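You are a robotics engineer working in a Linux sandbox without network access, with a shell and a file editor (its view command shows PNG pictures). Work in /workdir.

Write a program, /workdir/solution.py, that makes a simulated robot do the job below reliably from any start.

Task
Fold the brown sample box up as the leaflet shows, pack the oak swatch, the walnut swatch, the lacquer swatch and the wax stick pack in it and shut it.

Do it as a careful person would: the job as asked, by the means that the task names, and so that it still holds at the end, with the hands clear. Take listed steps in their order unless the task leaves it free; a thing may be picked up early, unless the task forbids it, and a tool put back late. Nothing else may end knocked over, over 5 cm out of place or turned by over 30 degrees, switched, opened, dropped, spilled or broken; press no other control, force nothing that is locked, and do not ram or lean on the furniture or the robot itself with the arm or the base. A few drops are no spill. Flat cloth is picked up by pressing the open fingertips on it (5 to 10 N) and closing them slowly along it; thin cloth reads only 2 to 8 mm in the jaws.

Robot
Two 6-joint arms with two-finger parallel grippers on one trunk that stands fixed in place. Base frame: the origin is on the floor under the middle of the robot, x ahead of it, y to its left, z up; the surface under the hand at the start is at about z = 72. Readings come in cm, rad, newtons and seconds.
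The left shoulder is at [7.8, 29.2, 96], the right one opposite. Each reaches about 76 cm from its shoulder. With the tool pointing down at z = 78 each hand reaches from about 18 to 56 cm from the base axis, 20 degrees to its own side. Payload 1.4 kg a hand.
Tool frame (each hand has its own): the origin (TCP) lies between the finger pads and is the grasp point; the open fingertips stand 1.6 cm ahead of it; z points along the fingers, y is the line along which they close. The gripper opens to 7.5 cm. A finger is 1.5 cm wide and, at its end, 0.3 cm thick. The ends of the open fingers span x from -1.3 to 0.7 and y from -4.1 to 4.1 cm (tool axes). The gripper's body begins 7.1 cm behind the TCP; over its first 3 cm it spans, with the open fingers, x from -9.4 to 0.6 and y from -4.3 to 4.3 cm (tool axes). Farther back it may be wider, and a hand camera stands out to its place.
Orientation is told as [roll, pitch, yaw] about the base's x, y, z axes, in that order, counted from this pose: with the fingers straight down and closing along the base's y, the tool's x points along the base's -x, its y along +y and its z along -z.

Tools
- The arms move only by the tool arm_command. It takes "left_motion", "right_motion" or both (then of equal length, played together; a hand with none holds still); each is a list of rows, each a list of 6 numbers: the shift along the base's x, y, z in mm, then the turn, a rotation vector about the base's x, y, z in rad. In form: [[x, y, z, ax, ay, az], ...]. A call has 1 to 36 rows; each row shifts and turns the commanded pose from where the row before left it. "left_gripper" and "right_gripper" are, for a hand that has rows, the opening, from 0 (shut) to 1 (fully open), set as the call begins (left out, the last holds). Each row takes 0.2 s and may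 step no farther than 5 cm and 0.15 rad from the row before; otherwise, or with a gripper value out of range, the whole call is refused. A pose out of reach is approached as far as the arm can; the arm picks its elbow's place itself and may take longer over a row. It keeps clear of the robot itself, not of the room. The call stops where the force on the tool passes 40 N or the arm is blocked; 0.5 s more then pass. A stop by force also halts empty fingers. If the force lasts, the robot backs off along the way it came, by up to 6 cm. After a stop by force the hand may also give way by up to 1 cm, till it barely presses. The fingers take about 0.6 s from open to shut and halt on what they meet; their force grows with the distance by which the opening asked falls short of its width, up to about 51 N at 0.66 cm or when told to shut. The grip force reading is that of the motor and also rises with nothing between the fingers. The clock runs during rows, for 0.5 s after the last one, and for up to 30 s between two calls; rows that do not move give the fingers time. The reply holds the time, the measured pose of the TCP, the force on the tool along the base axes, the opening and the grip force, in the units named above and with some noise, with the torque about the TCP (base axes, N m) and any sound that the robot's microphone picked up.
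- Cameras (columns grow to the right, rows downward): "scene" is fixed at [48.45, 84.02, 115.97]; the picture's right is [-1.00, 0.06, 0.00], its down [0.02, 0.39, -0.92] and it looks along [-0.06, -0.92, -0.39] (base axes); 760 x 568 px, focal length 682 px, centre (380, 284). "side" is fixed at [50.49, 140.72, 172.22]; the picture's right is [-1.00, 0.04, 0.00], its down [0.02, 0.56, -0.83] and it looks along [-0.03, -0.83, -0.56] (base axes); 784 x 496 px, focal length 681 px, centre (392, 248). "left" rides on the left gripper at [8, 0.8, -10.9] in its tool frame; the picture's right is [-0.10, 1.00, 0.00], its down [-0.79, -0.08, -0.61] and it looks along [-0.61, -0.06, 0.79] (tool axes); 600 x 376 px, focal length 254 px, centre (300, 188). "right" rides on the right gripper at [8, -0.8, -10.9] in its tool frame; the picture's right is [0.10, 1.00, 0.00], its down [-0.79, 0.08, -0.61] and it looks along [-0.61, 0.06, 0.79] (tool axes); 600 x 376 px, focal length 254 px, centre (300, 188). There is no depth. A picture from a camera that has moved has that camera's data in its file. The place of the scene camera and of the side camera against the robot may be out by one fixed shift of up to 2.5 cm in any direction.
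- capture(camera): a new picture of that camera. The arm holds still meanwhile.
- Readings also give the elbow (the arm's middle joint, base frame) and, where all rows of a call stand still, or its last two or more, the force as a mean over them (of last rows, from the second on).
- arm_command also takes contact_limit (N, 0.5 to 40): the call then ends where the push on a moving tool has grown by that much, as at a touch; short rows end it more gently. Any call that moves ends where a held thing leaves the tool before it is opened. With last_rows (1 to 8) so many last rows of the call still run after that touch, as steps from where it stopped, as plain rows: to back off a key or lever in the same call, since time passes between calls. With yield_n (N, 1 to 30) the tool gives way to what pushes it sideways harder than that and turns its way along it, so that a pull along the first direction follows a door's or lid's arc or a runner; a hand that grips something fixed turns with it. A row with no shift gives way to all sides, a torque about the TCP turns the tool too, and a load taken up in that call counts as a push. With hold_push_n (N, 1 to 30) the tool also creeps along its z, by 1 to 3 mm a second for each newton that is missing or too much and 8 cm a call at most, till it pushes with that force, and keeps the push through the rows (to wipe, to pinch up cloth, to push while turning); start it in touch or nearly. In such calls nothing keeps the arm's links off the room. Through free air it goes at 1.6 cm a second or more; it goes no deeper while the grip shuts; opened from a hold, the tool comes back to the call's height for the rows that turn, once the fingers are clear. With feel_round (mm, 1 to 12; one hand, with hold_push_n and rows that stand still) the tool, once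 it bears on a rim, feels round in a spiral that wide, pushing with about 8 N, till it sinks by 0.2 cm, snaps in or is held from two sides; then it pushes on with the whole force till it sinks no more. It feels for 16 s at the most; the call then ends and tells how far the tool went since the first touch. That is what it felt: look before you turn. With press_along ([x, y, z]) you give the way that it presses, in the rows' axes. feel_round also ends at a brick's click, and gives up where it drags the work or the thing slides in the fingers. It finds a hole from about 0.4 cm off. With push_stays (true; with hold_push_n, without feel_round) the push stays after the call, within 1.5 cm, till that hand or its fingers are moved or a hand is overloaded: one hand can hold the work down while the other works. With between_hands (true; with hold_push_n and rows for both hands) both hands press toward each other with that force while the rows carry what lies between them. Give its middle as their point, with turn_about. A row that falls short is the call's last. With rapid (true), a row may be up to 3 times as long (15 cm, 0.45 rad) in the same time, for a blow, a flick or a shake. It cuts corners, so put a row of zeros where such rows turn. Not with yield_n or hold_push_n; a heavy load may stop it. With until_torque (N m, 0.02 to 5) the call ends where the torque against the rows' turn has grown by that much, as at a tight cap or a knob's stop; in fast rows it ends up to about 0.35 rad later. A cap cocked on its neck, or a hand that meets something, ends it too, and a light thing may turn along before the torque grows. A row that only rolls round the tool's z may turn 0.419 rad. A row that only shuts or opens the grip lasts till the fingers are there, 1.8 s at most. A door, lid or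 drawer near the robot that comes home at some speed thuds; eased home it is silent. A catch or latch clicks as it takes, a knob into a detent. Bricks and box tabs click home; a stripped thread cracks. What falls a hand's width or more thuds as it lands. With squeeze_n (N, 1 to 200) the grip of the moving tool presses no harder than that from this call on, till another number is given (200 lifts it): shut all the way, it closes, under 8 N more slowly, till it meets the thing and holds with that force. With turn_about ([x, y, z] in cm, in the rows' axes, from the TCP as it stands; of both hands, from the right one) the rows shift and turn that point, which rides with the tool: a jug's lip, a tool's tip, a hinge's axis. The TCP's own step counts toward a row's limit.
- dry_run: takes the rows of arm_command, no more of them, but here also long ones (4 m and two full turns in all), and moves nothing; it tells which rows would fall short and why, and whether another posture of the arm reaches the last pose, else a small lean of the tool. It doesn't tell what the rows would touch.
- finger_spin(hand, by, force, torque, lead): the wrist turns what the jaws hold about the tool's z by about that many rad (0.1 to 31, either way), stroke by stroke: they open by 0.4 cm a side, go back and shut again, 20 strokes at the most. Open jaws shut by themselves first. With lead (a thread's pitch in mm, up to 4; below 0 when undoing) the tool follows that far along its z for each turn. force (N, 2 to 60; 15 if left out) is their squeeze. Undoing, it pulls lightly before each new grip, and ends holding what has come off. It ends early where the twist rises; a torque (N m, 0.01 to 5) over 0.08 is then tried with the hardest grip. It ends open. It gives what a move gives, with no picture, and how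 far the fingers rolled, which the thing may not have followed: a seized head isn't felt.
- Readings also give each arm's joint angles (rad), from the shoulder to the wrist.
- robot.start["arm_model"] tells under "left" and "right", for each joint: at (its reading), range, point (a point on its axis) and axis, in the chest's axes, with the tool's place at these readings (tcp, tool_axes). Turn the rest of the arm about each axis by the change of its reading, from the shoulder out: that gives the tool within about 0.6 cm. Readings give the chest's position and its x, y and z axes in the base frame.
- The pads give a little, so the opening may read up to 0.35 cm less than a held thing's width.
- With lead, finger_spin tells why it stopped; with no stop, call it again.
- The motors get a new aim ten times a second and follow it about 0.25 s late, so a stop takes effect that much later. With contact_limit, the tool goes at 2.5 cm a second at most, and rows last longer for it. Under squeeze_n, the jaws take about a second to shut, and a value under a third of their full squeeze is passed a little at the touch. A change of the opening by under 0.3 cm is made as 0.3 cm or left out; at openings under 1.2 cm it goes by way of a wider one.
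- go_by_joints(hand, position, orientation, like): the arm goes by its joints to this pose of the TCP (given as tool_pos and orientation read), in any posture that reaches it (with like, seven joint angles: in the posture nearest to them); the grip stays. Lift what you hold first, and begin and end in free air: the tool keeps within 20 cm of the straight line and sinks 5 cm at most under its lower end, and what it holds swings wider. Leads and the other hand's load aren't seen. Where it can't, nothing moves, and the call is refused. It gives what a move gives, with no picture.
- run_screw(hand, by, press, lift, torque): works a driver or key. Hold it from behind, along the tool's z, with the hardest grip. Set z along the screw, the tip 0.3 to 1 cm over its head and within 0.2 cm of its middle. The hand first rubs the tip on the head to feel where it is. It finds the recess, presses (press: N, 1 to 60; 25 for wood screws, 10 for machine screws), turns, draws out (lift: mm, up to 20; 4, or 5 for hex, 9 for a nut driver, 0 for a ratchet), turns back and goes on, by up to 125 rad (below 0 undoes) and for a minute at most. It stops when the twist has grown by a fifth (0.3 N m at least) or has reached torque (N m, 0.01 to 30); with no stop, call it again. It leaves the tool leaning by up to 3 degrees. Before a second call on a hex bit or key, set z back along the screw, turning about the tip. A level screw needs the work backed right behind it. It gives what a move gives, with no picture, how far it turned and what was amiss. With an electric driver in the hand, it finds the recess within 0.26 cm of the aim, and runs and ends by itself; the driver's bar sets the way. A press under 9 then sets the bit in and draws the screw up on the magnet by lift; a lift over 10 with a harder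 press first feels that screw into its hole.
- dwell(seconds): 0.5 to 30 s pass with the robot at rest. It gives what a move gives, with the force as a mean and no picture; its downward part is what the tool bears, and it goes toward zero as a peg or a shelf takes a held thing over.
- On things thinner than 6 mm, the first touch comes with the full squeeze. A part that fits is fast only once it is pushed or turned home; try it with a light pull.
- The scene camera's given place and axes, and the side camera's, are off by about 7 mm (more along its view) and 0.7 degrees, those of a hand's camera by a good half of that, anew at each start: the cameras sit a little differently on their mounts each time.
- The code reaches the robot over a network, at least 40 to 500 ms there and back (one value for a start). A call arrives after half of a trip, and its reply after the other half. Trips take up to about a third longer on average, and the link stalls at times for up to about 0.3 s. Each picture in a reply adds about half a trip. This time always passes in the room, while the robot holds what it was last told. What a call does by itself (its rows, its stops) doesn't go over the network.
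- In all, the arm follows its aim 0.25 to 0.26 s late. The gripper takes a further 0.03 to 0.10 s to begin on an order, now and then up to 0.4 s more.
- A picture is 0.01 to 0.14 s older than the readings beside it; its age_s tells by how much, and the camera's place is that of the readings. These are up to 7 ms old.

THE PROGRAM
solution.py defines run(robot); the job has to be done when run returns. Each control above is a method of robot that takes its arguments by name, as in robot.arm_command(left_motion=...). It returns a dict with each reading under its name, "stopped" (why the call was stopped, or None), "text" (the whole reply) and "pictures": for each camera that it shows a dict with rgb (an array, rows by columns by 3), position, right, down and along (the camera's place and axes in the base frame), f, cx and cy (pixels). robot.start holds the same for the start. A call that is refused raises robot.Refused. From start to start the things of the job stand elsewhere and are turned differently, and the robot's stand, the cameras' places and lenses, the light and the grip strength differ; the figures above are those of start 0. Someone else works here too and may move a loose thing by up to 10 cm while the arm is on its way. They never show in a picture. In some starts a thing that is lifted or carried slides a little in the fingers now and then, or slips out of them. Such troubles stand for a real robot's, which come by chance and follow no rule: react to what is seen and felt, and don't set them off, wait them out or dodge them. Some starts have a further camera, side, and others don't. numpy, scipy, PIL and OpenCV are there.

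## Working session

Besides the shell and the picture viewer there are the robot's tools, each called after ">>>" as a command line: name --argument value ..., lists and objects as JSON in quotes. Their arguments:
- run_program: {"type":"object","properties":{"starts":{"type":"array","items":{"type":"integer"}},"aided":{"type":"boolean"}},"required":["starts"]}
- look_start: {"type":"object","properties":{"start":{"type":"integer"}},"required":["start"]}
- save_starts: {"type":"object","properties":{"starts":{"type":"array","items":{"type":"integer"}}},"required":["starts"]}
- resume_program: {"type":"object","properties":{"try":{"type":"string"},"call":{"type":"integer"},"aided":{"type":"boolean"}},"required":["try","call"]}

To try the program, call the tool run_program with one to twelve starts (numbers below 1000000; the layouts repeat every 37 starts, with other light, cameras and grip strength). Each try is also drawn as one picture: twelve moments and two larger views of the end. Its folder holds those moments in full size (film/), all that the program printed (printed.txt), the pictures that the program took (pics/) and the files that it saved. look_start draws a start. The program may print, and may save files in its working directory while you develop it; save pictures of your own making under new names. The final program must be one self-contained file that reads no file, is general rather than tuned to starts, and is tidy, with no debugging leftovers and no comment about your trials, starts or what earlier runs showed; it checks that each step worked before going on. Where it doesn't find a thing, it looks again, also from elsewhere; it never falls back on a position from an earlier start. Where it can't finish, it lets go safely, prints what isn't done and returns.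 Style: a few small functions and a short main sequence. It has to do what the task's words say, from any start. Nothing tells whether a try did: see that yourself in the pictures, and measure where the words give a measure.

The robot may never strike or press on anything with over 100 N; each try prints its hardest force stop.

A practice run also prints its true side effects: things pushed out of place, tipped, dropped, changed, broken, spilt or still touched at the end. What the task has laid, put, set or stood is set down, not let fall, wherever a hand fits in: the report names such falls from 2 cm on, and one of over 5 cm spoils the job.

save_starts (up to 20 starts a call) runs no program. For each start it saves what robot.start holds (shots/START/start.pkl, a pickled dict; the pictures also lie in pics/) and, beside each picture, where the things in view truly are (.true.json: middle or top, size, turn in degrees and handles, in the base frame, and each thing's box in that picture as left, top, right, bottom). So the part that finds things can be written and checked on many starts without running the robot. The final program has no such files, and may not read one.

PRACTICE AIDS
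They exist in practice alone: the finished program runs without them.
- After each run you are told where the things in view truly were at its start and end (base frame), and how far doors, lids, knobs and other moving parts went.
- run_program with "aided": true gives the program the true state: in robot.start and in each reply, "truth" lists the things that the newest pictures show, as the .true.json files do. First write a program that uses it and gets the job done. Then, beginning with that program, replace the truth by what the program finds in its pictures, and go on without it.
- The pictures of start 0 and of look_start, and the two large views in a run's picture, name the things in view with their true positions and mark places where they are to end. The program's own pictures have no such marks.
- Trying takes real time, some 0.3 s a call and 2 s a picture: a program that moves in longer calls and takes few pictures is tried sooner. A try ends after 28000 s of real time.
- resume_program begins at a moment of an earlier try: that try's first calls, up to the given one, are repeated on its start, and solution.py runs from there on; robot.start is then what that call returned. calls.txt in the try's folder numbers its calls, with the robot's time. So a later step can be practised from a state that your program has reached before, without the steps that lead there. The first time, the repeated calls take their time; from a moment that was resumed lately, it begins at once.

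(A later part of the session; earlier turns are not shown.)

>>> run_program --starts '[0,6,10,12,22,29]' --aided true

```text
start 0: the program ran to its end; ended at 491 s after 221 calls; force stops 1, the hardest at 40 N; side effects: none; picture: runs/070_start0/film.png
truly, at the start (base frame, cm): brown sample box middle [30.3, -16.4, 72.1], turned -151.0 degrees; oak swatch middle [46.5, 10.3, 72.9], turned -82.0 degrees; brown sample box inside top [30.4, -16.5, 72.3], turned -151.0 degrees; walnut swatch middle [52.3, 24.5, 72.9], turned 78.0 degrees; lacquer swatch middle [55.9, 7.0, 72.9], turned -88.0 degrees; wax stick pack middle [33.9, 9.0, 72.9], turned 120.0 degrees; brown sample box front wall middle [25.5, -7.6, 72.1], turned to -0.0 degrees (shut 90.0, open 0.0); brown sample box wall top middle [24.2, -5.2, 72.1], turned to -0.0 degrees (shut 90.0, open 0.0); brown sample box inner wall middle [22.9, -2.9, 72.1], turned to 0.0 degrees (shut 90.0, open 0.0); brown sample box right front ear middle [15.7, -12.6, 72.1], turned to -0.0 degrees (shut 90.0, open 0.0); brown sample box left front ear middle [35.0, -2.1, 72.1], turned to -0.0 degrees (shut 90.0, open 0.0); brown sample box right side middle [20.6, -21.6, 72.1], turned to 0.0 degrees (shut 90.0, open 0.0); brown sample box left side middle [39.9, -11.1, 72.1], turned to 0.0 degrees (shut 90.0, open 0.0); brown sample box back wall middle [35.1, -25.2, 72.1], turned to -0.0 degrees (shut 90.0, open 0.0); brown sample box right back ear middle [25.4, -30.4, 72.1], turned to 0.0 degrees (shut 90.0, open 0.0); brown sample box left back ear middle [44.7, -19.9, 72.1], turned to 0.0 degrees (shut 90.0, open 0.0)
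truly, at the end (base frame, cm): brown sample box middle [28.2, -22.2, 72.2], turned -149.0 degrees; oak swatch middle [50.8, 15.9, 72.9], turned -109.0 degrees; brown sample box inside top [28.3, -22.4, 72.3], turned -149.0 degrees; walnut swatch middle [52.3, 24.5, 72.9], turned 78.0 degrees; lacquer swatch middle [55.9, 7.0, 72.9], turned -88.0 degrees; wax stick pack middle [41.8, -60.4, 72.9], turned 50.0 degrees; brown sample box left side middle [36.9, -17.0, 73.9], turned to 49.4 degrees (shut 90.0, open 0.0); brown sample box left back ear middle [42.1, -25.6, 73.9], turned to -0.3 degrees (shut 90.0, open 0.0); brown sample box back wall middle [33.3, -30.8, 72.2], turned to -0.0 degrees (shut 90.0, open 0.0); brown sample box left front ear middle [31.7, -8.2, 73.9], turned to -0.3 degrees (shut 90.0, open 0.0); brown sample box front wall middle [23.1, -13.6, 72.2], turned to 0.0 degrees (shut 90.0, open 0.0); brown sample box wall top middle [21.7, -11.3, 72.2], turned to -0.0 degrees (shut 90.0, open 0.0); brown sample box left lid wing middle [46.9, -34.1, 72.2], turned to 0.5 degrees (shut 90.0, open 0.0); brown sample box right side middle [18.7, -27.9, 72.2], turned to 0.1 degrees (shut 90.0, open 0.0); brown sample box lid middle [38.2, -39.0, 72.2], turned to 0.0 degrees (shut 90.0, open 0.0); brown sample box right back ear middle [23.9, -36.4, 72.2], turned to 1.0 degrees (shut 90.0, open 0.0)
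truly, parts that move: brown sample box front wall turns from 90 (shut) to 0 (open) degrees: -0 at the start, -0 to 0.9 on the way, 0 at the end; brown sample box wall top turns from 90 (shut) to 0 (open) degrees: -0 at the start, -0 to -0 on the way, -0 at the end; brown sample box inner wall turns from 90 (shut) to 0 (open) degrees: 0 at the start, 0 to 0 on the way, -0 at the end; brown sample box right front ear turns from 90 (shut) to 0 (open) degrees: -0 at the start, -0 to 0.7 on the way, 0.6 at the end; brown sample box left front ear turns from 90 (shut) to 0 (open) degrees: -0 at the start, -2.9 to -0 on the way, -0.3 at the end; brown sample box right side turns from 90 (shut) to 0 (open) degrees: 0 at the start, 0 to 0.1 on the way, 0.1 at the end; brown sample box left side turns from 90 (shut) to 0 (open) degrees: 0 at the start, 0 to 135.9 on the way, 49.4 at the end; brown sample box back wall turns from 90 (shut) to 0 (open) degrees: -0 at the start, -1 to 0.7 on the way, -0 at the end

start 6: the program ran to its end; ended at 1761 s after 760 calls; force stops 7, the hardest at 53 N; side effects: none; picture: runs/070_start6/film.png
truly, at the start (base frame, cm): brown sample box middle [41.7, -16.2, 72.1], turned -112.0 degrees; oak swatch middle [34.0, 10.8, 72.9], turned 131.0 degrees; brown sample box inside top [41.9, -16.3, 72.3], turned -112.0 degrees; walnut swatch middle [49.8, 22.9, 72.9], turned 145.0 degrees; lacquer swatch middle [47.8, 4.9, 72.9], turned 121.0 degrees; wax stick pack middle [59.3, -1.7, 72.9], turned -31.0 degrees; brown sample box wall top middle [29.9, -11.5, 72.1], turned to -0.0 degrees (shut 90.0, open 0.0); brown sample box front wall middle [32.4, -12.5, 72.1], turned to -0.0 degrees (shut 90.0, open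 0.0); brown sample box inner wall middle [27.5, -10.5, 72.1], turned to -0.0 degrees (shut 90.0, open 0.0); brown sample box right front ear middle [28.1, -22.6, 72.1], turned to -0.0 degrees (shut 90.0, open 0.0); brown sample box left front ear middle [36.3, -2.2, 72.1], turned to -0.0 degrees (shut 90.0, open 0.0); brown sample box right side middle [37.6, -26.4, 72.1], turned to 0.0 degrees (shut 90.0, open 0.0); brown sample box left side middle [45.8, -6.0, 72.1], turned to 0.0 degrees (shut 90.0, open 0.0); brown sample box back wall middle [51.0, -20.0, 72.1], turned to -0.0 degrees (shut 90.0, open 0.0); brown sample box right back ear middle [46.9, -30.1, 72.1], turned to 0.0 degrees (shut 90.0, open 0.0); brown sample box left back ear middle [55.1, -9.7, 72.1], turned to 0.0 degrees (shut 90.0, open 0.0)
truly, at the end (base frame, cm): brown sample box middle [35.1, -22.0, 72.2], turned 143.0 degrees; oak swatch middle [53.7, 35.8, 72.9], turned -84.0 degrees; brown sample box inside top [35.0, -22.1, 72.3], turned 143.0 degrees; walnut swatch middle [48.0, 17.5, 72.9], turned 142.0 degrees; lacquer swatch middle [51.1, 12.5, 73.9], turned -112.0 degrees; wax stick pack middle [45.9, -57.1, 72.9], turned -125.0 degrees; brown sample box right front ear middle [35.0, -12.7, 74.5], turned to 89.6 degrees (shut 90.0, open 0.0); brown sample box front wall middle [39.8, -15.9, 74.5], turned to 89.4 degrees (shut 90.0, open 0.0); brown sample box inner wall middle [39.3, -16.5, 74.6], turned to 92.5 degrees (shut 90.0, open 0.0); brown sample box left front ear middle [44.1, -19.7, 74.5], turned to 89.6 degrees (shut 90.0, open 0.0); brown sample box wall top middle [39.6, -16.2, 76.9], turned to 86.7 degrees (shut 90.0, open 0.0); brown sample box left side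 middle [42.0, -27.3, 74.5], turned to 89.3 degrees (shut 90.0, open 0.0); brown sample box right side middle [28.2, -16.7, 74.5], turned to 89.2 degrees (shut 90.0, open 0.0); brown sample box left back ear middle [35.4, -31.6, 74.5], turned to 87.0 degrees (shut 90.0, open 0.0); brown sample box right back ear middle [25.8, -24.3, 74.5], turned to 87.0 degrees (shut 90.0, open 0.0); brown sample box back wall middle [29.0, -30.0, 72.2], turned to 0.0 degrees (shut 90.0, open 0.0)
truly, parts that move: brown sample box wall top turns from 90 (shut) to 0 (open) degrees: -0 at the start, -0 to 90.7 on the way, 86.7 at the end; brown sample box front wall turns from 90 (shut) to 0 (open) degrees: -0 at the start, -2.4 to 90.6 on the way, 89.4 at the end; brown sample box inner wall turns from 90 (shut) to 0 (open) degrees: -0 at the start, -0.9 to 133.1 on the way, 92.5 at the end; brown sample box right front ear turns from 90 (shut) to 0 (open) degrees: -0 at the start, -28.1 to 149.8 on the way, 89.6 at the end; brown sample box left front ear turns from 90 (shut) to 0 (open) degrees: -0 at the start, -24.2 to 149.9 on the way, 89.6 at the end; brown sample box right side turns from 90 (shut) to 0 (open) degrees: 0 at the start, 0 to 148.3 on the way, 89.2 at the end; brown sample box left side turns from 90 (shut) to 0 (open) degrees: 0 at the start, 0 to 146.5 on the way, 89.3 at the end; brown sample box back wall turns from 90 (shut) to 0 (open) degrees: -0 at the start, -0.7 to 2.8 on the way, 0 at the end

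start 10: the program ran to its end; ended at 1931 s after 811 calls; force stops 0; side effects: none; picture: runs/070_start10/film.png
truly, at the start (base frame, cm): brown sample box middle [38.7, -21.9, 72.1], turned -141.0 degrees; oak swatch middle [48.2, 4.2, 72.9], turned 25.0 degrees; brown sample box inside top [38.9, -22.1, 72.3], turned -141.0 degrees; walnut swatch middle [63.5, 20.0, 72.9], turned 147.0 degrees; lacquer swatch middle [56.4, 10.2, 72.9], turned -109.0 degrees; wax stick pack middle [66.4, 11.2, 72.9], turned 49.0 degrees; brown sample box front wall middle [32.5, -14.1, 72.1], turned to -0.0 degrees (shut 90.0, open 0.0); brown sample box right side middle [30.1, -28.8, 72.1], turned to 0.0 degrees (shut 90.0, open 0.0); brown sample box wall top middle [30.8, -12.0, 72.1], turned to -0.0 degrees (shut 90.0, open 0.0); brown sample box right front ear middle [23.8, -20.8, 72.1], turned to -0.0 degrees (shut 90.0, open 0.0); brown sample box inner wall middle [29.2, -9.9, 72.1], turned to 0.0 degrees (shut 90.0, open 0.0); brown sample box back wall middle [45.0, -29.8, 72.1], turned to -0.0 degrees (shut 90.0, open 0.0); brown sample box left side middle [47.3, -15.1, 72.1], turned to 0.0 degrees (shut 90.0, open 0.0); brown sample box left front ear middle [40.9, -7.1, 72.1], turned to -0.0 degrees (shut 90.0, open 0.0); brown sample box right back ear middle [36.4, -36.6, 72.1], turned to 0.0 degrees (shut 90.0, open 0.0); brown sample box left back ear middle [53.6, -22.8, 72.1], turned to 0.0 degrees (shut 90.0, open 0.0)
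truly, at the end (base frame, cm): brown sample box middle [39.3, -10.2, 72.1], turned -166.0 degrees; oak swatch middle [44.0, -13.3, 73.2], turned 14.0 degrees; brown sample box inside top [39.3, -10.4, 72.3], turned -166.0 degrees; walnut swatch middle [63.5, 20.0, 72.9], turned 147.0 degrees; lacquer swatch middle [56.4, 10.2, 72.9], turned -109.0 degrees; wax stick pack middle [66.4, 11.2, 72.9], turned 49.0 degrees; brown sample box right lid wing middle [35.4, -28.4, 80.5], turned to 92.3 degrees (shut 90.0, open 0.0); brown sample box lid flap middle [44.7, -32.2, 84.6], turned to 78.5 degrees (shut 90.0, open 0.0); brown sample box right back ear middle [35.2, -18.9, 74.5], turned to 86.7 degrees (shut 90.0, open 0.0); brown sample box lid middle [43.4, -27.2, 78.8], turned to -0.2 degrees (shut 90.0, open 0.0); brown sample box right side middle [30.9, -12.3, 74.5], turned to 89.6 degrees (shut 90.0, open 0.0); brown sample box wall top middle [37.5, -3.1, 76.9], turned to 82.1 degrees (shut 90.0, open 0.0); brown sample box left lid wing middle [51.1, -24.5, 80.5], turned to 93.2 degrees (shut 90.0, open 0.0); brown sample box back wall middle [41.6, -19.6, 73.5], turned to 34.3 degrees (shut 90.0, open 0.0); brown sample box inner wall middle [37.6, -3.4, 74.6], turned to 96.9 degrees (shut 90.0, open 0.0); brown sample box front wall middle [37.5, -2.8, 74.5], turned to 89.4 degrees (shut 90.0, open 0.0)
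truly, parts that move: brown sample box front wall turns from 90 (shut) to 0 (open) degrees: -0 at the start, -0.8 to 90.7 on the way, 89.4 at the end; brown sample box right side turns from 90 (shut) to 0 (open) degrees: 0 at the start, 0 to 139.7 on the way, 89.6 at the end; brown sample box wall top turns from 90 (shut) to 0 (open) degrees: -0 at the start, -0.1 to 83.9 on the way, 82.1 at the end; brown sample box right front ear turns from 90 (shut) to 0 (open) degrees: -0 at the start, -11 to 148.9 on the way, 89.6 at the end; brown sample box inner wall turns from 90 (shut) to 0 (open) degrees: 0 at the start, 0 to 128.6 on the way, 96.9 at the end; brown sample box back wall turns from 90 (shut) to 0 (open) degrees: -0 at the start, -1.1 to 34.3 on the way, 34.3 at the end; brown sample box left side turns from 90 (shut) to 0 (open) degrees: 0 at the start, 0 to 146.9 on the way, 88.9 at the end; brown sample box left front ear turns from 90 (shut) to 0 (open) degrees: -0 at the start, -26.3 to 148.9 on the way, 89.6 at the end

start 12: the program ran to its end; ended at 1458 s after 679 calls; force stops 3, the hardest at 40 N; side effects: samples is still touched; picture: runs/070_start12/film.png
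truly, at the start (base frame, cm): brown sample box middle [37.8, -0.3, 72.1], turned -144.0 degrees; oak swatch middle [77.6, 22.1, 72.9], turned -78.0 degrees; brown sample box inside top [37.9, -0.5, 72.3], turned -144.0 degrees; walnut swatch middle [65.1, 11.2, 72.9], turned -116.0 degrees; lacquer swatch middle [56.1, 17.3, 72.9], turned 179.0 degrees; wax stick pack middle [66.0, 25.2, 72.9], turned 15.0 degrees; brown sample box right side middle [28.9, -6.7, 72.1], turned to 0.0 degrees (shut 90.0, open 0.0); brown sample box right front ear middle [22.9, 1.6, 72.1], turned to -0.0 degrees (shut 90.0, open 0.0); brown sample box right back ear middle [34.7, -14.8, 72.1], turned to 0.0 degrees (shut 90.0, open 0.0); brown sample box front wall middle [32.0, 7.8, 72.1], turned to -0.0 degrees (shut 90.0, open 0.0); brown sample box wall top middle [30.4, 10.0, 72.1], turned to -0.0 degrees (shut 90.0, open 0.0); brown sample box inner wall middle [28.9, 12.2, 72.1], turned to -0.0 degrees (shut 90.0, open 0.0); brown sample box back wall middle [43.7, -8.5, 72.1], turned to -0.0 degrees (shut 90.0, open 0.0); brown sample box left front ear middle [40.8, 14.4, 72.1], turned to -0.0 degrees (shut 90.0, open 0.0); brown sample box right lid wing middle [41.2, -22.3, 72.1], turned to 0.0 degrees (shut 90.0, open 0.0); brown sample box left side middle [46.8, 6.1, 72.1], turned to 0.0 degrees (shut 90.0, open 0.0)
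truly, at the end (base frame, cm): brown sample box middle [34.0, -12.5, 72.1], turned 140.0 degrees; oak swatch middle [77.6, 22.1, 72.9], turned -78.0 degrees; brown sample box inside top [33.9, -12.7, 72.3], turned 140.0 degrees; walnut swatch middle [65.1, 11.2, 72.9], turned -116.0 degrees; lacquer swatch middle [56.1, 17.3, 72.9], turned 179.0 degrees; wax stick pack middle [66.0, 25.2, 72.9], turned 15.0 degrees; brown sample box back wall middle [27.5, -20.2, 72.1], turned to 0.0 degrees (shut 90.0, open 0.0); brown sample box left back ear middle [33.6, -22.2, 74.4], turned to 84.6 degrees (shut 90.0, open 0.0); brown sample box right back ear middle [24.6, -14.4, 74.5], turned to 86.9 degrees (shut 90.0, open 0.0); brown sample box wall top middle [38.7, -6.9, 76.9], turned to 83.8 degrees (shut 90.0, open 0.0); brown sample box front wall middle [38.9, -6.7, 74.5], turned to 89.3 degrees (shut 90.0, open 0.0); brown sample box left side middle [40.5, -18.1, 74.5], turned to 91.6 degrees (shut 90.0, open 0.0); brown sample box right front ear middle [34.4, -3.3, 74.5], turned to 89.6 degrees (shut 90.0, open 0.0); brown sample box inner wall middle [38.5, -7.2, 74.6], turned to 95.3 degrees (shut 90.0, open 0.0); brown sample box right side middle [27.4, -7.0, 74.5], turned to 90.3 degrees (shut 90.0, open 0.0); brown sample box lid middle [21.3, -27.4, 72.2], turned to -0.0 degrees (shut 90.0, open 0.0)
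truly, parts that move: brown sample box right side turns from 90 (shut) to 0 (open) degrees: 0 at the start, 0 to 144.3 on the way, 90.3 at the end; brown sample box right front ear turns from 90 (shut) to 0 (open) degrees: -0 at the start, -23.1 to 149.3 on the way, 89.6 at the end; brown sample box right back ear turns from 90 (shut) to 0 (open) degrees: 0 at the start, -23.1 to 149.1 on the way, 86.9 at the end; brown sample box front wall turns from 90 (shut) to 0 (open) degrees: -0 at the start, -1.4 to 90.7 on the way, 89.3 at the end; brown sample box wall top turns from 90 (shut) to 0 (open) degrees: -0 at the start, -4.2 to 85.1 on the way, 83.8 at the end; brown sample box inner wall turns from 90 (shut) to 0 (open) degrees: -0 at the start, -1.1 to 136 on the way, 95.3 at the end; brown sample box back wall turns from 90 (shut) to 0 (open) degrees: -0 at the start, -1.2 to 7.6 on the way, 0 at the end; brown sample box left front ear turns from 90 (shut) to 0 (open) degrees: -0 at the start, -69.6 to -0 on the way, -69.6 at the end

start 22: the program ran to its end; ended at 1866 s after 770 calls; force stops 0; side effects: samples front is still touched; picture: runs/070_start22/film.png
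truly, at the start (base frame, cm): brown sample box middle [38.3, -11.7, 72.1], turned -155.0 degrees; oak swatch middle [46.8, 19.5, 72.9], turned -75.0 degrees; brown sample box inside top [38.4, -11.9, 72.3], turned -155.0 degrees; walnut swatch middle [57.7, 21.5, 72.9], turned -71.0 degrees; lacquer swatch middle [54.5, 8.6, 72.9], turned -1.0 degrees; wax stick pack middle [65.0, 3.3, 72.9], turned -169.0 degrees; brown sample box back wall middle [42.6, -20.8, 72.1], turned to -0.0 degrees (shut 90.0, open 0.0); brown sample box right side middle [28.4, -16.4, 72.1], turned to 0.0 degrees (shut 90.0, open 0.0); brown sample box right back ear middle [32.7, -25.4, 72.1], turned to 0.0 degrees (shut 90.0, open 0.0); brown sample box front wall middle [34.0, -2.7, 72.1], turned to -0.0 degrees (shut 90.0, open 0.0); brown sample box left side middle [48.3, -7.0, 72.1], turned to 0.0 degrees (shut 90.0, open 0.0); brown sample box left back ear middle [52.5, -16.0, 72.1], turned to 0.0 degrees (shut 90.0, open 0.0); brown sample box right front ear middle [24.0, -7.2, 72.1], turned to -0.0 degrees (shut 90.0, open 0.0); brown sample box wall top middle [32.8, -0.2, 72.1], turned to -0.0 degrees (shut 90.0, open 0.0); brown sample box lid middle [46.7, -29.3, 72.1], turned to 0.0 degrees (shut 90.0, open 0.0); brown sample box right lid wing middle [37.8, -33.9, 72.1], turned to 0.0 degrees (shut 90.0, open 0.0)
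truly, at the end (base frame, cm): brown sample box middle [35.6, -8.0, 72.2], turned -165.0 degrees; oak swatch middle [46.8, 19.5, 72.9], turned -75.0 degrees; brown sample box inside top [35.6, -8.1, 72.3], turned -165.0 degrees; walnut swatch middle [57.7, 21.5, 72.9], turned -71.0 degrees; lacquer swatch middle [54.5, 8.6, 72.9], turned -1.0 degrees; wax stick pack middle [65.0, 3.3, 72.9], turned -169.0 degrees; brown sample box front wall middle [32.9, 1.7, 72.1], turned to -0.0 degrees (shut 90.0, open 0.0); brown sample box left front ear middle [42.2, 4.3, 74.5], turned to -19.6 degrees (shut 90.0, open 0.0); brown sample box wall top middle [32.2, 4.3, 72.1], turned to 0.4 degrees (shut 90.0, open 0.0); brown sample box inner wall middle [31.5, 6.8, 72.2], turned to 0.2 degrees (shut 90.0, open 0.0); brown sample box left side middle [43.9, -5.6, 74.5], turned to 88.6 degrees (shut 90.0, open 0.0); brown sample box left back ear middle [47.4, -14.9, 74.5], turned to -19.9 degrees (shut 90.0, open 0.0); brown sample box right front ear middle [24.2, -0.5, 74.5], turned to -0.3 degrees (shut 90.0, open 0.0); brown sample box left lid wing middle [50.5, -24.4, 72.2], turned to 0.7 degrees (shut 90.0, open 0.0); brown sample box right side middle [26.9, -10.3, 74.5], turned to 83.0 degrees (shut 90.0, open 0.0); brown sample box lid middle [40.8, -26.8, 72.2], turned to 0.0 degrees (shut 90.0, open 0.0)
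truly, parts that move: brown sample box back wall turns from 90 (shut) to 0 (open) degrees: -0 at the start, -1 to 1 on the way, -0 at the end; brown sample box right side turns from 90 (shut) to 0 (open) degrees: 0 at the start, 0 to 139.6 on the way, 83 at the end; brown sample box right back ear turns from 90 (shut) to 0 (open) degrees: 0 at the start, -10.7 to 149.6 on the way, 87.7 at the end; brown sample box front wall turns from 90 (shut) to 0 (open) degrees: -0 at the start, -0 to 0.9 on the way, -0 at the end; brown sample box left side turns from 90 (shut) to 0 (open) degrees: 0 at the start, 0 to 150.7 on the way, 88.6 at the end; brown sample box left back ear turns from 90 (shut) to 0 (open) degrees: 0 at the start, -39.2 to 0 on the way, -19.9 at the end; brown sample box right front ear turns from 90 (shut) to 0 (open) degrees: -0 at the start, -10.7 to 0.8 on the way, -0.3 at the end; brown sample box wall top turns from 90 (shut) to 0 (open) degrees: -0 at the start, -0 to 0.4 on the way, 0.4 at the end

start 29: the program ran to its end; ended at 2226 s after 891 calls; force stops 2, the hardest at 50 N; side effects: none; picture: runs/070_start29/film.png
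truly, at the start (base frame, cm): brown sample box middle [42.5, -19.9, 72.1], turned -107.0 degrees; oak swatch middle [46.5, -1.3, 72.9], turned -93.0 degrees; brown sample box inside top [42.7, -19.9, 72.3], turned -107.0 degrees; walnut swatch middle [34.6, 15.3, 72.9], turned -128.0 degrees; lacquer swatch middle [31.1, 1.8, 72.9], turned 124.0 degrees; wax stick pack middle [44.9, 18.4, 72.9], turned -112.0 degrees; brown sample box left front ear middle [36.0, -6.3, 72.1], turned to -0.0 degrees (shut 90.0, open 0.0); brown sample box wall top middle [30.4, -16.1, 72.1], turned to -0.0 degrees (shut 90.0, open 0.0); brown sample box inner wall middle [27.8, -15.3, 72.1], turned to 0.0 degrees (shut 90.0, open 0.0); brown sample box front wall middle [32.9, -16.9, 72.1], turned to -0.0 degrees (shut 90.0, open 0.0); brown sample box right front ear middle [29.5, -27.3, 72.1], turned to -0.0 degrees (shut 90.0, open 0.0); brown sample box left side middle [45.8, -9.3, 72.1], turned to 0.0 degrees (shut 90.0, open 0.0); brown sample box right side middle [39.2, -30.4, 72.1], turned to 0.0 degrees (shut 90.0, open 0.0); leaflet middle [65.9, 17.5, 85.3], turned -90.0 degrees; brown sample box back wall middle [52.1, -22.8, 72.1], turned to -0.0 degrees (shut 90.0, open 0.0); brown sample box left back ear middle [55.3, -12.3, 72.1], turned to 0.0 degrees (shut 90.0, open 0.0)
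truly, at the end (base frame, cm): brown sample box middle [39.4, -11.1, 72.1], turned -171.0 degrees; oak swatch middle [33.7, -68.1, 72.9], turned -149.0 degrees; brown sample box inside top [39.5, -11.3, 72.3], turned -171.0 degrees; walnut swatch middle [34.6, 15.3, 72.9], turned -128.0 degrees; lacquer swatch middle [45.1, -56.0, 72.9], turned 50.0 degrees; wax stick pack middle [44.9, 18.4, 72.9], turned -112.0 degrees; brown sample box right lid wing middle [34.1, -28.9, 80.5], turned to 91.8 degrees (shut 90.0, open 0.0); brown sample box lid flap middle [43.1, -33.4, 84.6], turned to 77.8 degrees (shut 90.0, open 0.0); brown sample box lid middle [42.2, -28.3, 78.8], turned to -0.2 degrees (shut 90.0, open 0.0); brown sample box right side middle [31.0, -12.5, 74.5], turned to 91.6 degrees (shut 90.0, open 0.0); brown sample box right back ear middle [31.2, -22.2, 74.5], turned to -31.0 degrees (shut 90.0, open 0.0); brown sample box wall top middle [38.3, -3.8, 76.9], turned to 84.4 degrees (shut 90.0, open 0.0); brown sample box left lid wing middle [50.2, -26.3, 80.5], turned to 90.6 degrees (shut 90.0, open 0.0); brown sample box right front ear middle [32.7, -4.8, 74.4], turned to 89.6 degrees (shut 90.0, open 0.0); brown sample box back wall middle [41.0, -20.6, 73.5], turned to 34.4 degrees (shut 90.0, open 0.0); brown sample box inner wall middle [38.3, -4.2, 74.6], turned to 94.7 degrees (shut 90.0, open 0.0)
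truly, parts that move: brown sample box left front ear turns from 90 (shut) to 0 (open) degrees: -0 at the start, -27.9 to 150.7 on the way, 89.6 at the end; brown sample box wall top turns from 90 (shut) to 0 (open) degrees: -0 at the start, -0.9 to 86.2 on the way, 84.4 at the end; brown sample box inner wall turns from 90 (shut) to 0 (open) degrees: 0 at the start, 0 to 138.6 on the way, 94.7 at the end; brown sample box front wall turns from 90 (shut) to 0 (open) degrees: -0 at the start, -1 to 90.6 on the way, 89.4 at the end; brown sample box right front ear turns from 90 (shut) to 0 (open) degrees: -0 at the start, -55.2 to 150.4 on the way, 89.6 at the end; brown sample box left side turns from 90 (shut) to 0 (open) degrees: 0 at the start, 0 to 146.6 on the way, 89 at the end; brown sample box right side turns from 90 (shut) to 0 (open) degrees: 0 at the start, 0 to 155.2 on the way, 91.6 at the end; brown sample box back wall turns from 90 (shut) to 0 (open) degrees: -0 at the start, -0.9 to 34.4 on the way, 34.4 at the end
```

```bash
cd /workdir && cat > dev/brief <<'EOF'
#!/bin/bash
# brief RUN_startK : steps and failures only
cd /workdir; grep -e '^---' -e FAILED -e STOP -e '^END' -e FINISHED -e Error -e '^Failed' -e located -e resync -e TXT runs/$1/log.txt | cut -c1-${W:-130}
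EOF
chmod +x dev/brief; dev/brief 070_start0; echo; grep -v trim runs/070_start0/log.txt | cut -c1-150 | sed -n '22,75p'
```

```text
located 9 5 [30.7,-16.38] -151.16 boxerr [0.4,-0.2] 0.2 
--- carry wax stick pack right 270 12 1 0 [11.14,43.66,0.0] -338.65
--- carry oak swatch left 270 12 1 0 [-32.92,-17.7,0.0] -317.28
--- pinch sideL right 2 1
STOP 47 stopped in row 8 (right hand): the force on the tool passed its limit at 40 N (the readings are from after the stop); the 
--- pinch sideL right 2 1
!!! FAILED 62 fold_flap sideL (2, -2, 5, -5) 86 92 the box is not where it should be
located 73 4 [27.58,-19.23] -146.91 boxerr [0.0,-0.9] -0.1 sideL=9
--- pinch sideL right 2 -1
--- roll sideL 120.87 left 2 -30 -1
--- arrange plan_press (34, -21) -150
--- steer sideL right 11 3 0 -1 to (34, -21) -150 room 4.52
--- press sideL right 155.93 2 1
STOP 122 stopped in row 2 (right hand): the arm was blocked (hand on something outside); the commanded pose is now the measured on
!!! FAILED 122 fold_flap sideL (2, -2, 5, -5) 86 92 stopped in row 2 (right hand): the arm was blocked (hand on something outside)
located 133 3 [30.32,-21.85] -150.61 boxerr [-0.6,-0.9] -1.4 sideL=72
--- press sideL right 155.93 2 -1
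--- arrange plan_pinch (34, -21) -140
--- steer sideL right 11 3 0 -1 to (34, -21) -140 room 3.85
!!! FAILED 165 fold_flap sideR (2, -2, 5, -5) 86 92 the fingers missed the sideL
located 176 2 [29.59,-21.2] -151.16 boxerr [1.7,0.2] 2.2 sideL=102
--- arrange plan_pinch (34, -21) -140
--- steer sideL right 11 3 0 -1 to (34, -21) -140 room 2.98
!!! FAILED 186 fold_flap sideR (2, -2, 5, -5) 86 92 the fingers missed the sideL
located 197 2 [31.51,-20.43] -148.71 boxerr [3.7,-0.2] -0.3 sideL=108
--- arrange plan_pinch (34, -21) -140
--- steer sideL right 11 3 0 -1 to (34, -21) -140 room 3.13
!!! FAILED 200 fold_flap sideR (2, -2, 5, -5) 86 92 the box is not where it should be
located 211 1 [29.64,-22.68] -149.05 boxerr [1.0,-1.1] 0.1 sideL=108
--- arrange plan_pinch (34, -21) -140
--- steer sideL right 11 3 0 -1 to (34, -21) -140 room 3.48
!!! FAILED 221 fold_flap sideR (2, -2, 5, -5) 86 92 the fingers missed the sideL
END sideL=49

--- pinch sideL right 2 1
look 53 r 0.92 off [0.1,0.1,-0.1] [1.6,-0.8,1.8] boxerr [-0.1,-0.3] -0.1 sideL 9/8
  shut 58 r tip [-10.9,1.7,-0.2] w 5.38 g 20 F [-1,-1,29] sideL=8 boxerr [-0.5,-0.4] -0.1
  rolled 59 r tip [-7.0,1.6,-0.1] w 1.36 g 0 F [2,-2,16] sideL=8 boxerr [2.0,-0.3] 1.9
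look 62 r 0.1 off [0.1,0.1,-0.1] [1.6,-0.8,1.8] boxerr [3.4,-0.1] 3.9 sideL 19/7
!!! FAILED 62 fold_flap sideL (2, -2, 5, -5) 86 92 the box is not where it should be
located 73 4 [27.58,-19.23] -146.91 boxerr [0.0,-0.9] -0.1 sideL=9
items oak [51.3,15.5] wal [52.6,24.3] lac [56.4,6.6] wax [42.4,-61.0]
--- pinch sideL right 2 -1
look 76 r 0.94 off [0.2,-0.0,0.0] [1.3,-1.5,1.8] boxerr [0.0,-0.5] -0.0 sideL 6/7
  shut 81 r tip [-10.0,2.1,-0.1] w 6.61 g 20 F [1,-1,30] sideL=7 boxerr [0.0,-0.5] -0.0
  rolled 82 r tip [-5.9,2.2,-0.3] w 0.0 g 25 F [-4,0,7] sideL=18 boxerr [2.3,-0.2] -0.0
look 85 r 0.94 off [0.3,0.0,0.0] [1.2,-1.8,1.8] boxerr [0.2,-0.4] -0.0 sideL 20/18
--- roll sideL 120.87 left 2 -30 -1
look 88 l 0.9 off [0.3,0.7,-1.3] [3.6,2.8,-0.6] boxerr [-1.3,-1.1] -0.0 sideL 18/18
  around 90 l tip [-11.9,2.2,1.6] w 3.0 g 0 F [-3,0,2] sideL=18 boxerr [-1.3,-1.1] -0.0
  gripped 91 l tip [-11.4,2.7,2.8] w 0.23 g 51 F [0,-1,5] sideL=44 boxerr [-1.5,-1.0] -3.0
  rolled 92 l tip [-5.7,3.2,4.2] w 0.2 g 51 F [1,-2,5] sideL=121 boxerr [-1.3,0.2] -0.0 tilt 1
  held 93 l tip [-5.8,3.2,4.1] w 0.2 g 51 F [2,0,6] sideL=122 boxerr [-1.5,0.3] -0.0
look 97 l 0.82 off [0.2,0.6,-1.9] [5.2,2.2,-0.5] boxerr [-1.6,-1.3] -1.0 sideL 69/72
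--- arrange plan_press (34, -21) -150
--- steer sideL right 11 3 0 -1 to (34, -21) -150 room 4.52
look 100 r 0.78 off [-0.1,-0.6,-0.1] [1.8,-1.6,1.9] boxerr [-0.7,-0.8] -0.7 sideL 70/72
  around 103 r tip [-9.7,2.8,3.0] w 3.1 g 0 F [0,0,0] sideL=72 boxerr [-0.7,-0.8] -0.7
  gripped 104 r tip [-9.6,2.8,2.9] w 0.21 g 51 F [0,0,1] sideL=72 boxerr [-0.8,-0.9] -0.7
  steered 106 r tip [-9.5,2.5,3.1] w 0.21 g 51 F [-4,2,1] sideL=76 boxerr [-0.9,-1.5] -5.3 tilt 1
look 109 r 0.85 off [-0.1,-0.6,-0.2] [1.5,-1.5,2.2] boxerr [-0.6,-0.8] -1.5
--- press sideL right 155.93 2 1
look 111 r 0.94 off [-0.1,-0.5,-0.2] [0.8,-0.4,2.4] boxerr [-0.7,-0.9] -1.1 sideL 70/72
  route 114 r tip [-7.1,2.0,0.2] w 7.5 g 0 F [1,0,3] sideL=66 boxerr [-0.6,-0.8] -1.1
  route 115 r tip [-6.9,1.9,0.1] w 7.47 g 0 F [0,0,14] sideL=66 boxerr [-0.6,-0.8] -1.1
  route 116 r tip [-5.7,1.8,0.8] w 6.5 g 0 F [-3,1,19] sideL=95 boxerr [-0.7,-0.9] -1.1
  route 117 r tip [-5.4,1.9,0.8] w 5.92 g 0 F [-1,-1,19] sideL=103 boxerr [-0.7,-0.9] -1.1
  route 118 r tip [-5.1,1.9,0.8] w 5.35 g 0 F [-1,0,16] sideL=111 boxerr [-0.6,-0.8] -1.1
  route 119 r tip [-4.8,1.8,0.6] w 4.71 g 0 F [-2,0,15] sideL=119 boxerr [-0.6,-0.8] -1.1
  route 120 r tip [-4.6,1.9,0.5] w 4.06 g 0 F [-2,1,15] sideL=127 boxerr [-0.6,-0.8] -1.1
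  route 121 r tip [-4.5,1.8,0.3] w 3.49 g 1 F [-1,0,13] sideL=136 boxerr [-0.5,-0.9] -1.1
STOP 122 stopped in row 2 (right hand): the arm was blocked (hand on something outside); the commanded pose is now the measured one
!!! FAILED 122 fold_flap sideL (2, -2, 5, -5) 86 92 stopped in row 2 (right hand): the arm was blocked (hand on something outside); the commanded pose
located 133 3 [30.32,-21.85] -150.61 boxerr [-0.6,-0.9] -1.4 sideL=72
items wal [51.5,24.4] lac [55.5,6.8] wax [42.2,-61.3]
--- press sideL right 155.93 2 -1
look 136 r 0.87 off [-0.0,-0.5,0.1] [0.3,-1.5,2.4] boxerr [-0.7,-0.8] -1.5 sideL 75/78
  route 142 r tip [-8.4,2.3,1.6] w 7.5 g 0 F [-4,1,0] sideL=35 boxerr [-0.1,-1.0] -1.5 tilt 2
  route 143 r tip [-7.7,2.4,0.9] w 7.47 g 0 F [1,0,12] sideL=25 boxerr [0.6,-0.6] -0.5
  route 144 r tip [-5.2,2.4,1.5] w 6.67 g 0 F [-5,1,10] sideL=50 boxerr [1.6,-0.4] 0.5
  route 145 r tip [-4.6,2.4,1.4] w 6.08 g 0 F [-5,-1,11] sideL=50 boxerr [2.0,-0.4] 0.5
  route 146 r tip [-4.0,2.4,1.3] w 5.58 g 0 F [-3,0,13] sideL=50 boxerr [2.2,-0.4] 0.5
  route 147 r tip [-3.6,2.4,1.2] w 4.89 g 0 F [-4,0,10] sideL=50 boxerr [2.3,-0.4] 0.5
  route 148 r tip [-3.4,2.4,1.0] w 4.29 g 0 F [-4,0,12] sideL=50 boxerr [2.4,-0.4] 0.5
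  route 149 r tip [-3.1,2.3,0.8] w 3.69 g 0 F [-2,1,15] sideL=50 boxerr [2.4,-0.4] 0.5
  route 150 r tip [-3.0,2.3,0.6] w 3.1 g 0 F [-2,0,16] sideL=50 boxerr [2.4,-0.4] 0.5
  held 151 r tip [-3.0,2.3,0.6] w 3.1 g 0 F [0,1,15] sideL=50 boxerr [2.4,-0.4] 0.5
  route 152 r tip [-3.6,2.5,1.3] w 4.37 g 0 F [-1,0,7] sideL=50 boxerr [2.7,-0.3] 0.5
```

```bash
cd /workdir && ls -l --time-style=full-iso runs/070_start*/log.txt runs/070_start*/film.png solution.py | awk '{print $7,$9}'; ls runs/070_start6 | head -20; head -5 runs/070_start6/calls.txt; for s in 6 10; do echo == $s; dev/brief 070_start$s | cut -c1-125; done
```

```text
00:00:00.000000000 runs/070_start0/film.png
05:22:59.671301758 runs/070_start0/log.txt
00:00:00.000000000 runs/070_start10/film.png
05:48:45.571366961 runs/070_start10/log.txt
00:00:00.000000000 runs/070_start12/film.png
05:41:30.971348631 runs/070_start12/log.txt
00:00:00.000000000 runs/070_start22/film.png
05:46:10.447360418 runs/070_start22/log.txt
00:00:00.000000000 runs/070_start29/film.png
05:52:32.735376543 runs/070_start29/log.txt
00:00:00.000000000 runs/070_start6/film.png
05:47:43.407364339 runs/070_start6/log.txt
05:15:20.235685088 solution.py
calls.txt
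cps.pkl
film
film.png
hist.pkl
log.txt
looks.pkl
pics
printed.txt
solution.py
1 2.0 s arm_command
2 4.2 s arm_command
3 4.4 s capture
4 4.7 s capture
5 7.0 s arm_command
== 6
located 9 5 [41.71,-16.49] -111.62 boxerr [-0.3,-0.1] -0.4 
--- carry oak swatch left 90 12 1 0 [-53.32,-7.92,0.0] -151.25
--- carry lacquer swatch left 90 12 1 0 [-29.9,-1.86,0.0] -180.18
--- carry wax stick pack right 270 36 1 0 [36.45,17.98,0.0] -373.07
--- pinch sideR right 2 -1
--- roll sideR 150.87 right 2 -30 -1
STOP 68 stopped in row 5 (right hand): the force on the tool passed its limit at 40 N (the readings are from after the stop);
--- roll sideR 150.89 right 2 -30 -1
STOP 76 stopped in row 5 (right hand): the force on the tool passed its limit at 40 N (the readings are from after the stop);
--- roll sideR 150.85 right 2 -30 -1
--- press sideR right 155.93 2 -1
--- press sideR right 155.93 2 -1
--- press sideR right 155.93 2 -1
--- press sideR right 155.93 2 -1
--- press sideR right 155.93 2 -1
--- press sideR right 155.93 2 -1
!!! FAILED 200 fold_flap sideR (2, -2, 5, -5) 86 92 the sideR does not stay up
located 211 5 [42.72,-17.52] -112.73 boxerr [-0.3,-0.4] -0.3 sideR=87
--- pinch sideL right 2 -1
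--- roll sideL 146.94 right 2 -42 -1
TXT 235 right hand out of reach, approached as far as the arm can: row 2 (row 2: joint 4 at its end (1 is at the shoulder); s
TXT 237 right hand out of reach, approached as far as the arm can: row 2 (row 2: joint 4 at its end (1 is at the shoulder); s
!!! FAILED 238 fold_flap sideL (2, -2, 5, -5) 86 92 the box is not where it should be
TXT 240 right hand out of reach, approached as far as the arm can: row 2 (row 2: joint 4 at its end (1 is at the shoulder); s
located 250 5 [42.59,-19.0] -109.57 boxerr [-0.4,-0.6] -0.4 sideR=87 sideL=82
--- press sideL right 155.93 2 -1
--- press sideL right 155.93 2 -1
--- steer sideR right 11 6 0 -1 to (36, -9) -172 room 3.55
--- roll bearR 150.0 right 0.0 90 1 [-5.0,-10.0,0.3] 12 0 45
--- roll bearL 150.0 right 0.0 75 -1 [0.0,-10.0,0.3] 26 0 85
--- roll fearL 143.75 left 0.0 75 -1 [5.0,10.0,0.3] 12 0 -85
STOP 350 stopped in row 6 (right hand): the force on the tool passed its limit at 40 N (the readings are from after the stop)
!!! FAILED 350 fold_ear fearL stopped in row 6 (right hand): the force on the tool passed its limit at 40 N (the readings are
located 361 5 [34.03,-10.45] -175.8 boxerr [-1.2,-0.4] -1.2 sideR=88 sideL=86 fearL=-5
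--- roll fearL 150.0 left 0.0 75 -1 [5.0,10.0,0.3] 12 0 -85
--- steer sideR right 11 3 0 1 to (40, -11) -213 room 1.1
--- roll fearR 150.0 left 0.0 90 1 [-5.0,10.0,0.3] 26 0 -45
--- arrange plan_pinch (40, -13) -210
--- steer sideR right 11 3 0 1 to (40, -13) -210 room 1.43
--- pinch inner right 4.7 -1
--- pinch inner right 4.7 1
--- pinch inner right 4.7 1
--- pinch inner right 4.7 1
--- pinch inner right 4.7 1
--- roll inner 122.71 left 4.7 30 1
--- pinch inner right 4.7 1
--- roll inner 123.12 right -4.7 42 1
--- lift front left 0 42 1 [0.0,1.0,0.3] 24 65 -85
--- arrange plan_close (34, -21) -210
--- steer sideR right 11 -3 0 1 to (34, -21) -210 room 18.56
--- close front 2 35 1 [2.0,5.0,0.3] 24 65 -85 -4.5 12 180 65
STOP 569 stopped in row 2 (left hand): the held thing left the tool; the commanded pose is now the measured one
TXT 598 heard: click, click
STOP 600 stopped in row 2 (left hand): the force on the tool passed its limit at 51 N (the readings are from after the stop);
!!! FAILED 600 fold_front stopped in row 2 (left hand): the force on the tool passed its limit at 51 N (the readings are from
located 613 4 [35.25,-20.91] 147.06 boxerr [-0.2,0.7] -1.1 front=88 inner=169 sideR=89 fearR=88 sideL=86 fearL=88
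--- close front 2 35 1 [0.0,4.0,0.3] 24 65 -85 -4.5 12 180 65
STOP 650 stopped in row 2 (left hand): the force on the tool passed its limit at 53 N (the readings are from after the stop);
!!! FAILED 650 fold_front stopped in row 2 (left hand): the force on the tool passed its limit at 53 N (the readings are from
located 663 4 [35.72,-21.15] 145.96 boxerr [-0.0,1.0] -1.0 front=88 inner=169 sideR=89 fearR=88 sideL=86 fearL=88
--- close front 2 35 1 [0.0,4.0,0.3] 24 65 -85 -4.5 12 180 65
STOP 713 stopped in row 2 (left hand): the force on the tool passed its limit at 48 N (the readings are from after the stop);
!!! FAILED 713 fold_front stopped in row 2 (left hand): the force on the tool passed its limit at 48 N (the readings are from
located 726 4 [35.64,-20.99] 143.02 boxerr [-0.3,1.1] -1.0 front=88 inner=173 sideR=89 fearR=88 sideL=86 fearL=88
--- close front 2 35 1 [0.0,4.0,0.3] 24 65 -85 -6 12 180 90
STOP 760 stopped in row 2 (left hand): the force on the tool passed its limit at 40 N (the readings are from after the stop);
!!! FAILED 760 fold_front stopped in row 2 (left hand): the force on the tool passed its limit at 40 N (the readings are from
END top=87 front=89 inner=179 fearR=90 fearL=90 sideR=89 sideL=89
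== 10
located 9 5 [39.02,-22.36] -139.87 boxerr [-0.0,-0.6] -1.1 
--- carry oak swatch left 90 12 1 0 [-40.97,-30.02,0.0] -133.94
--- pinch sideL right 2 1
STOP 31 stopped in row 13 (right hand): the arm was blocked (hand on something outside); the commanded pose is now the measur
--- pinch sideL right 2 1
STOP 41 stopped in row 13 (right hand): the arm was blocked (hand on something outside); the commanded pose is now the measur
--- roll sideL 150.69 left -5 -30 -1
--- press sideL right 155.93 2 1
--- pinch sideR right 2 -1
--- roll sideR 138.59 right 5 -15 -1
--- press sideR right 155.93 2 1
--- press sideR right 155.93 2 1
--- press sideR right 155.93 2 1
--- press sideR right 155.93 2 1
--- press sideR right 155.93 2 1
--- press sideR right 155.93 2 1
--- press sideR right 155.93 2 1
--- press sideR right 155.93 2 1
!!! FAILED 259 fold_flap sideR (2, -2, 5, -5) 86 92 the sideR does not stay up
located 270 5 [39.33,-21.98] -140.12 boxerr [0.2,-0.6] -1.9 sideR=86 sideL=87
--- steer sideR right 11 -3 0 1 to (36, -9) -172 room 1.0
--- roll bearR 150.0 right 0.0 90 1 [-5.0,-10.0,0.3] 12 0 0
--- roll bearL 150.0 right 0.0 75 -1 [0.0,-10.0,0.3] 26 0 85
--- roll fearL 150.0 left 0.0 75 -1 [-5.0,10.0,0.3] 30 35 -45
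--- steer sideR right 11 3 0 1 to (40, -11) -213 room 3.15
--- roll fearR 150.0 left 0.0 90 1 [-5.0,10.0,0.3] 12 0 -45
--- pinch inner right 4.7 -1
TXT 379 right hand out of reach, approached as far as the arm can: row 1 (row 1: joint 4 at its end (1 is at the shoulder); s
!!! FAILED 379 fold_front a pose was out of reach
TXT 380 right hand out of reach, approached as far as the arm can: row 2 (row 2: joint 4 at its end (1 is at the shoulder); s
TXT 381 right hand out of reach, approached as far as the arm can: row 1 (row 1: joint 4 at its end (1 is at the shoulder); s
located 390 5 [39.99,-11.56] 139.95 boxerr [0.9,0.2] -2.0 sideR=86 fearR=87 sideL=87 fearL=87
--- arrange plan_pinch (37, -9) -220
--- steer sideR right 11 3 0 1 to (37, -9) -220 room 4.33
--- pinch inner left 4.7 1
--- pinch inner right 4.7 -1
--- roll inner 142.37 left 0 15 1
--- lift front left 0 30 1 [0.0,5.0,0.3] 24 65 -85
--- close front 2 35 1 [0.0,4.0,0.3] 24 65 -85 -6 12 180 65
STOP 483 stopped in row 3 (left hand): the held thing left the tool; the commanded pose is now the measured one
STOP 485 stopped in row 3 (left hand): the held thing left the tool; the commanded pose is now the measured one
STOP 486 stopped in row 1 (left hand): the held thing left the tool; the commanded pose is now the measured one
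STOP 488 stopped in row 2 (left hand): the held thing left the tool; the commanded pose is now the measured one
TXT 506 heard: click, click
--- arrange plan_pinch (34, -13) -190
--- steer sideR right 11 -3 0 1 to (34, -13) -190 room 10.77
--- steer sideR right 11 3 0 1 to (34, -13) -190 room 11.0
--- pinch wingL right 1.5 1
--- pinch wingL right 1.5 1
--- roll wingL 135.62 right 1.5 -15 1
--- arrange plan_press (34, -13) -190
--- steer sideR right 11 3 0 1 to (34, -13) -190 room 12.04
--- press wingL right 161.02 1.5 1
--- press wingL right 161.02 1.5 1
--- steer sideR right 11 3 0 1 to (40, -13) -170 room 5.0
--- pinch tuck right 0 1
--- roll tuck 132.2 right 0 0 1
--- pinch wingR right 1.5 1
--- roll wingR 135.21 right 1.5 -15 1
--- press wingR right 161.02 1.5 1
--- raise right wingL 1.5 15 1 -35 [4.0,-1.0,0.3] 26 0 -45
--- carry oak swatch left 270 22 1 0 [-3.2,3.3,0.3] -360
--- carry walnut swatch left 0 30 1 0 [3.2,3.3,0.3] -90
!!! FAILED 764 pack walnut swatch the walnut swatch was moved
located 775 5 [39.22,-10.97] -163.65 boxerr [-0.3,-0.7] -2.4 front=90 inner=180 back=32 lid=3 tuck=78 sideR=91 fearR=87 wingR
!!! FAILED 775 pack walnut swatch the walnut swatch is not to be seen
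located 784 5 [39.12,-10.85] -163.5 boxerr [-0.4,-0.6] -2.5 front=90 inner=180 back=32 lid=3 tuck=78 sideR=91 fearR=87 wingR=
!!! FAILED 784 pack walnut swatch the walnut swatch is not to be seen
located 793 5 [39.14,-10.78] -163.4 boxerr [-0.3,-0.5] -2.6 front=90 inner=180 back=32 lid=3 tuck=78 sideR=91 fearR=87 wingR=
!!! FAILED 793 pack walnut swatch the walnut swatch is not to be seen
located 802 5 [39.13,-10.72] -163.46 boxerr [-0.3,-0.4] -2.5 front=90 inner=180 back=32 lid=3 tuck=78 sideR=91 fearR=87 wingR
!!! FAILED 802 pack walnut swatch the walnut swatch is not to be seen
located 811 5 [39.1,-10.68] -163.62 boxerr [-0.3,-0.4] -2.4 front=90 inner=180 back=32 lid=3 tuck=78 sideR=91 fearR=87 wingR=
!!! FAILED 811 pack walnut swatch the walnut swatch is not to be seen
    do_job(Cell(robot)); note('FINISHED',robot.n)
END front=89 sideR=90 top=82 fearR=90 inner=179 back=34 sideL=89 fearL=90 wingR=92 wingL=93 tuck=78
```

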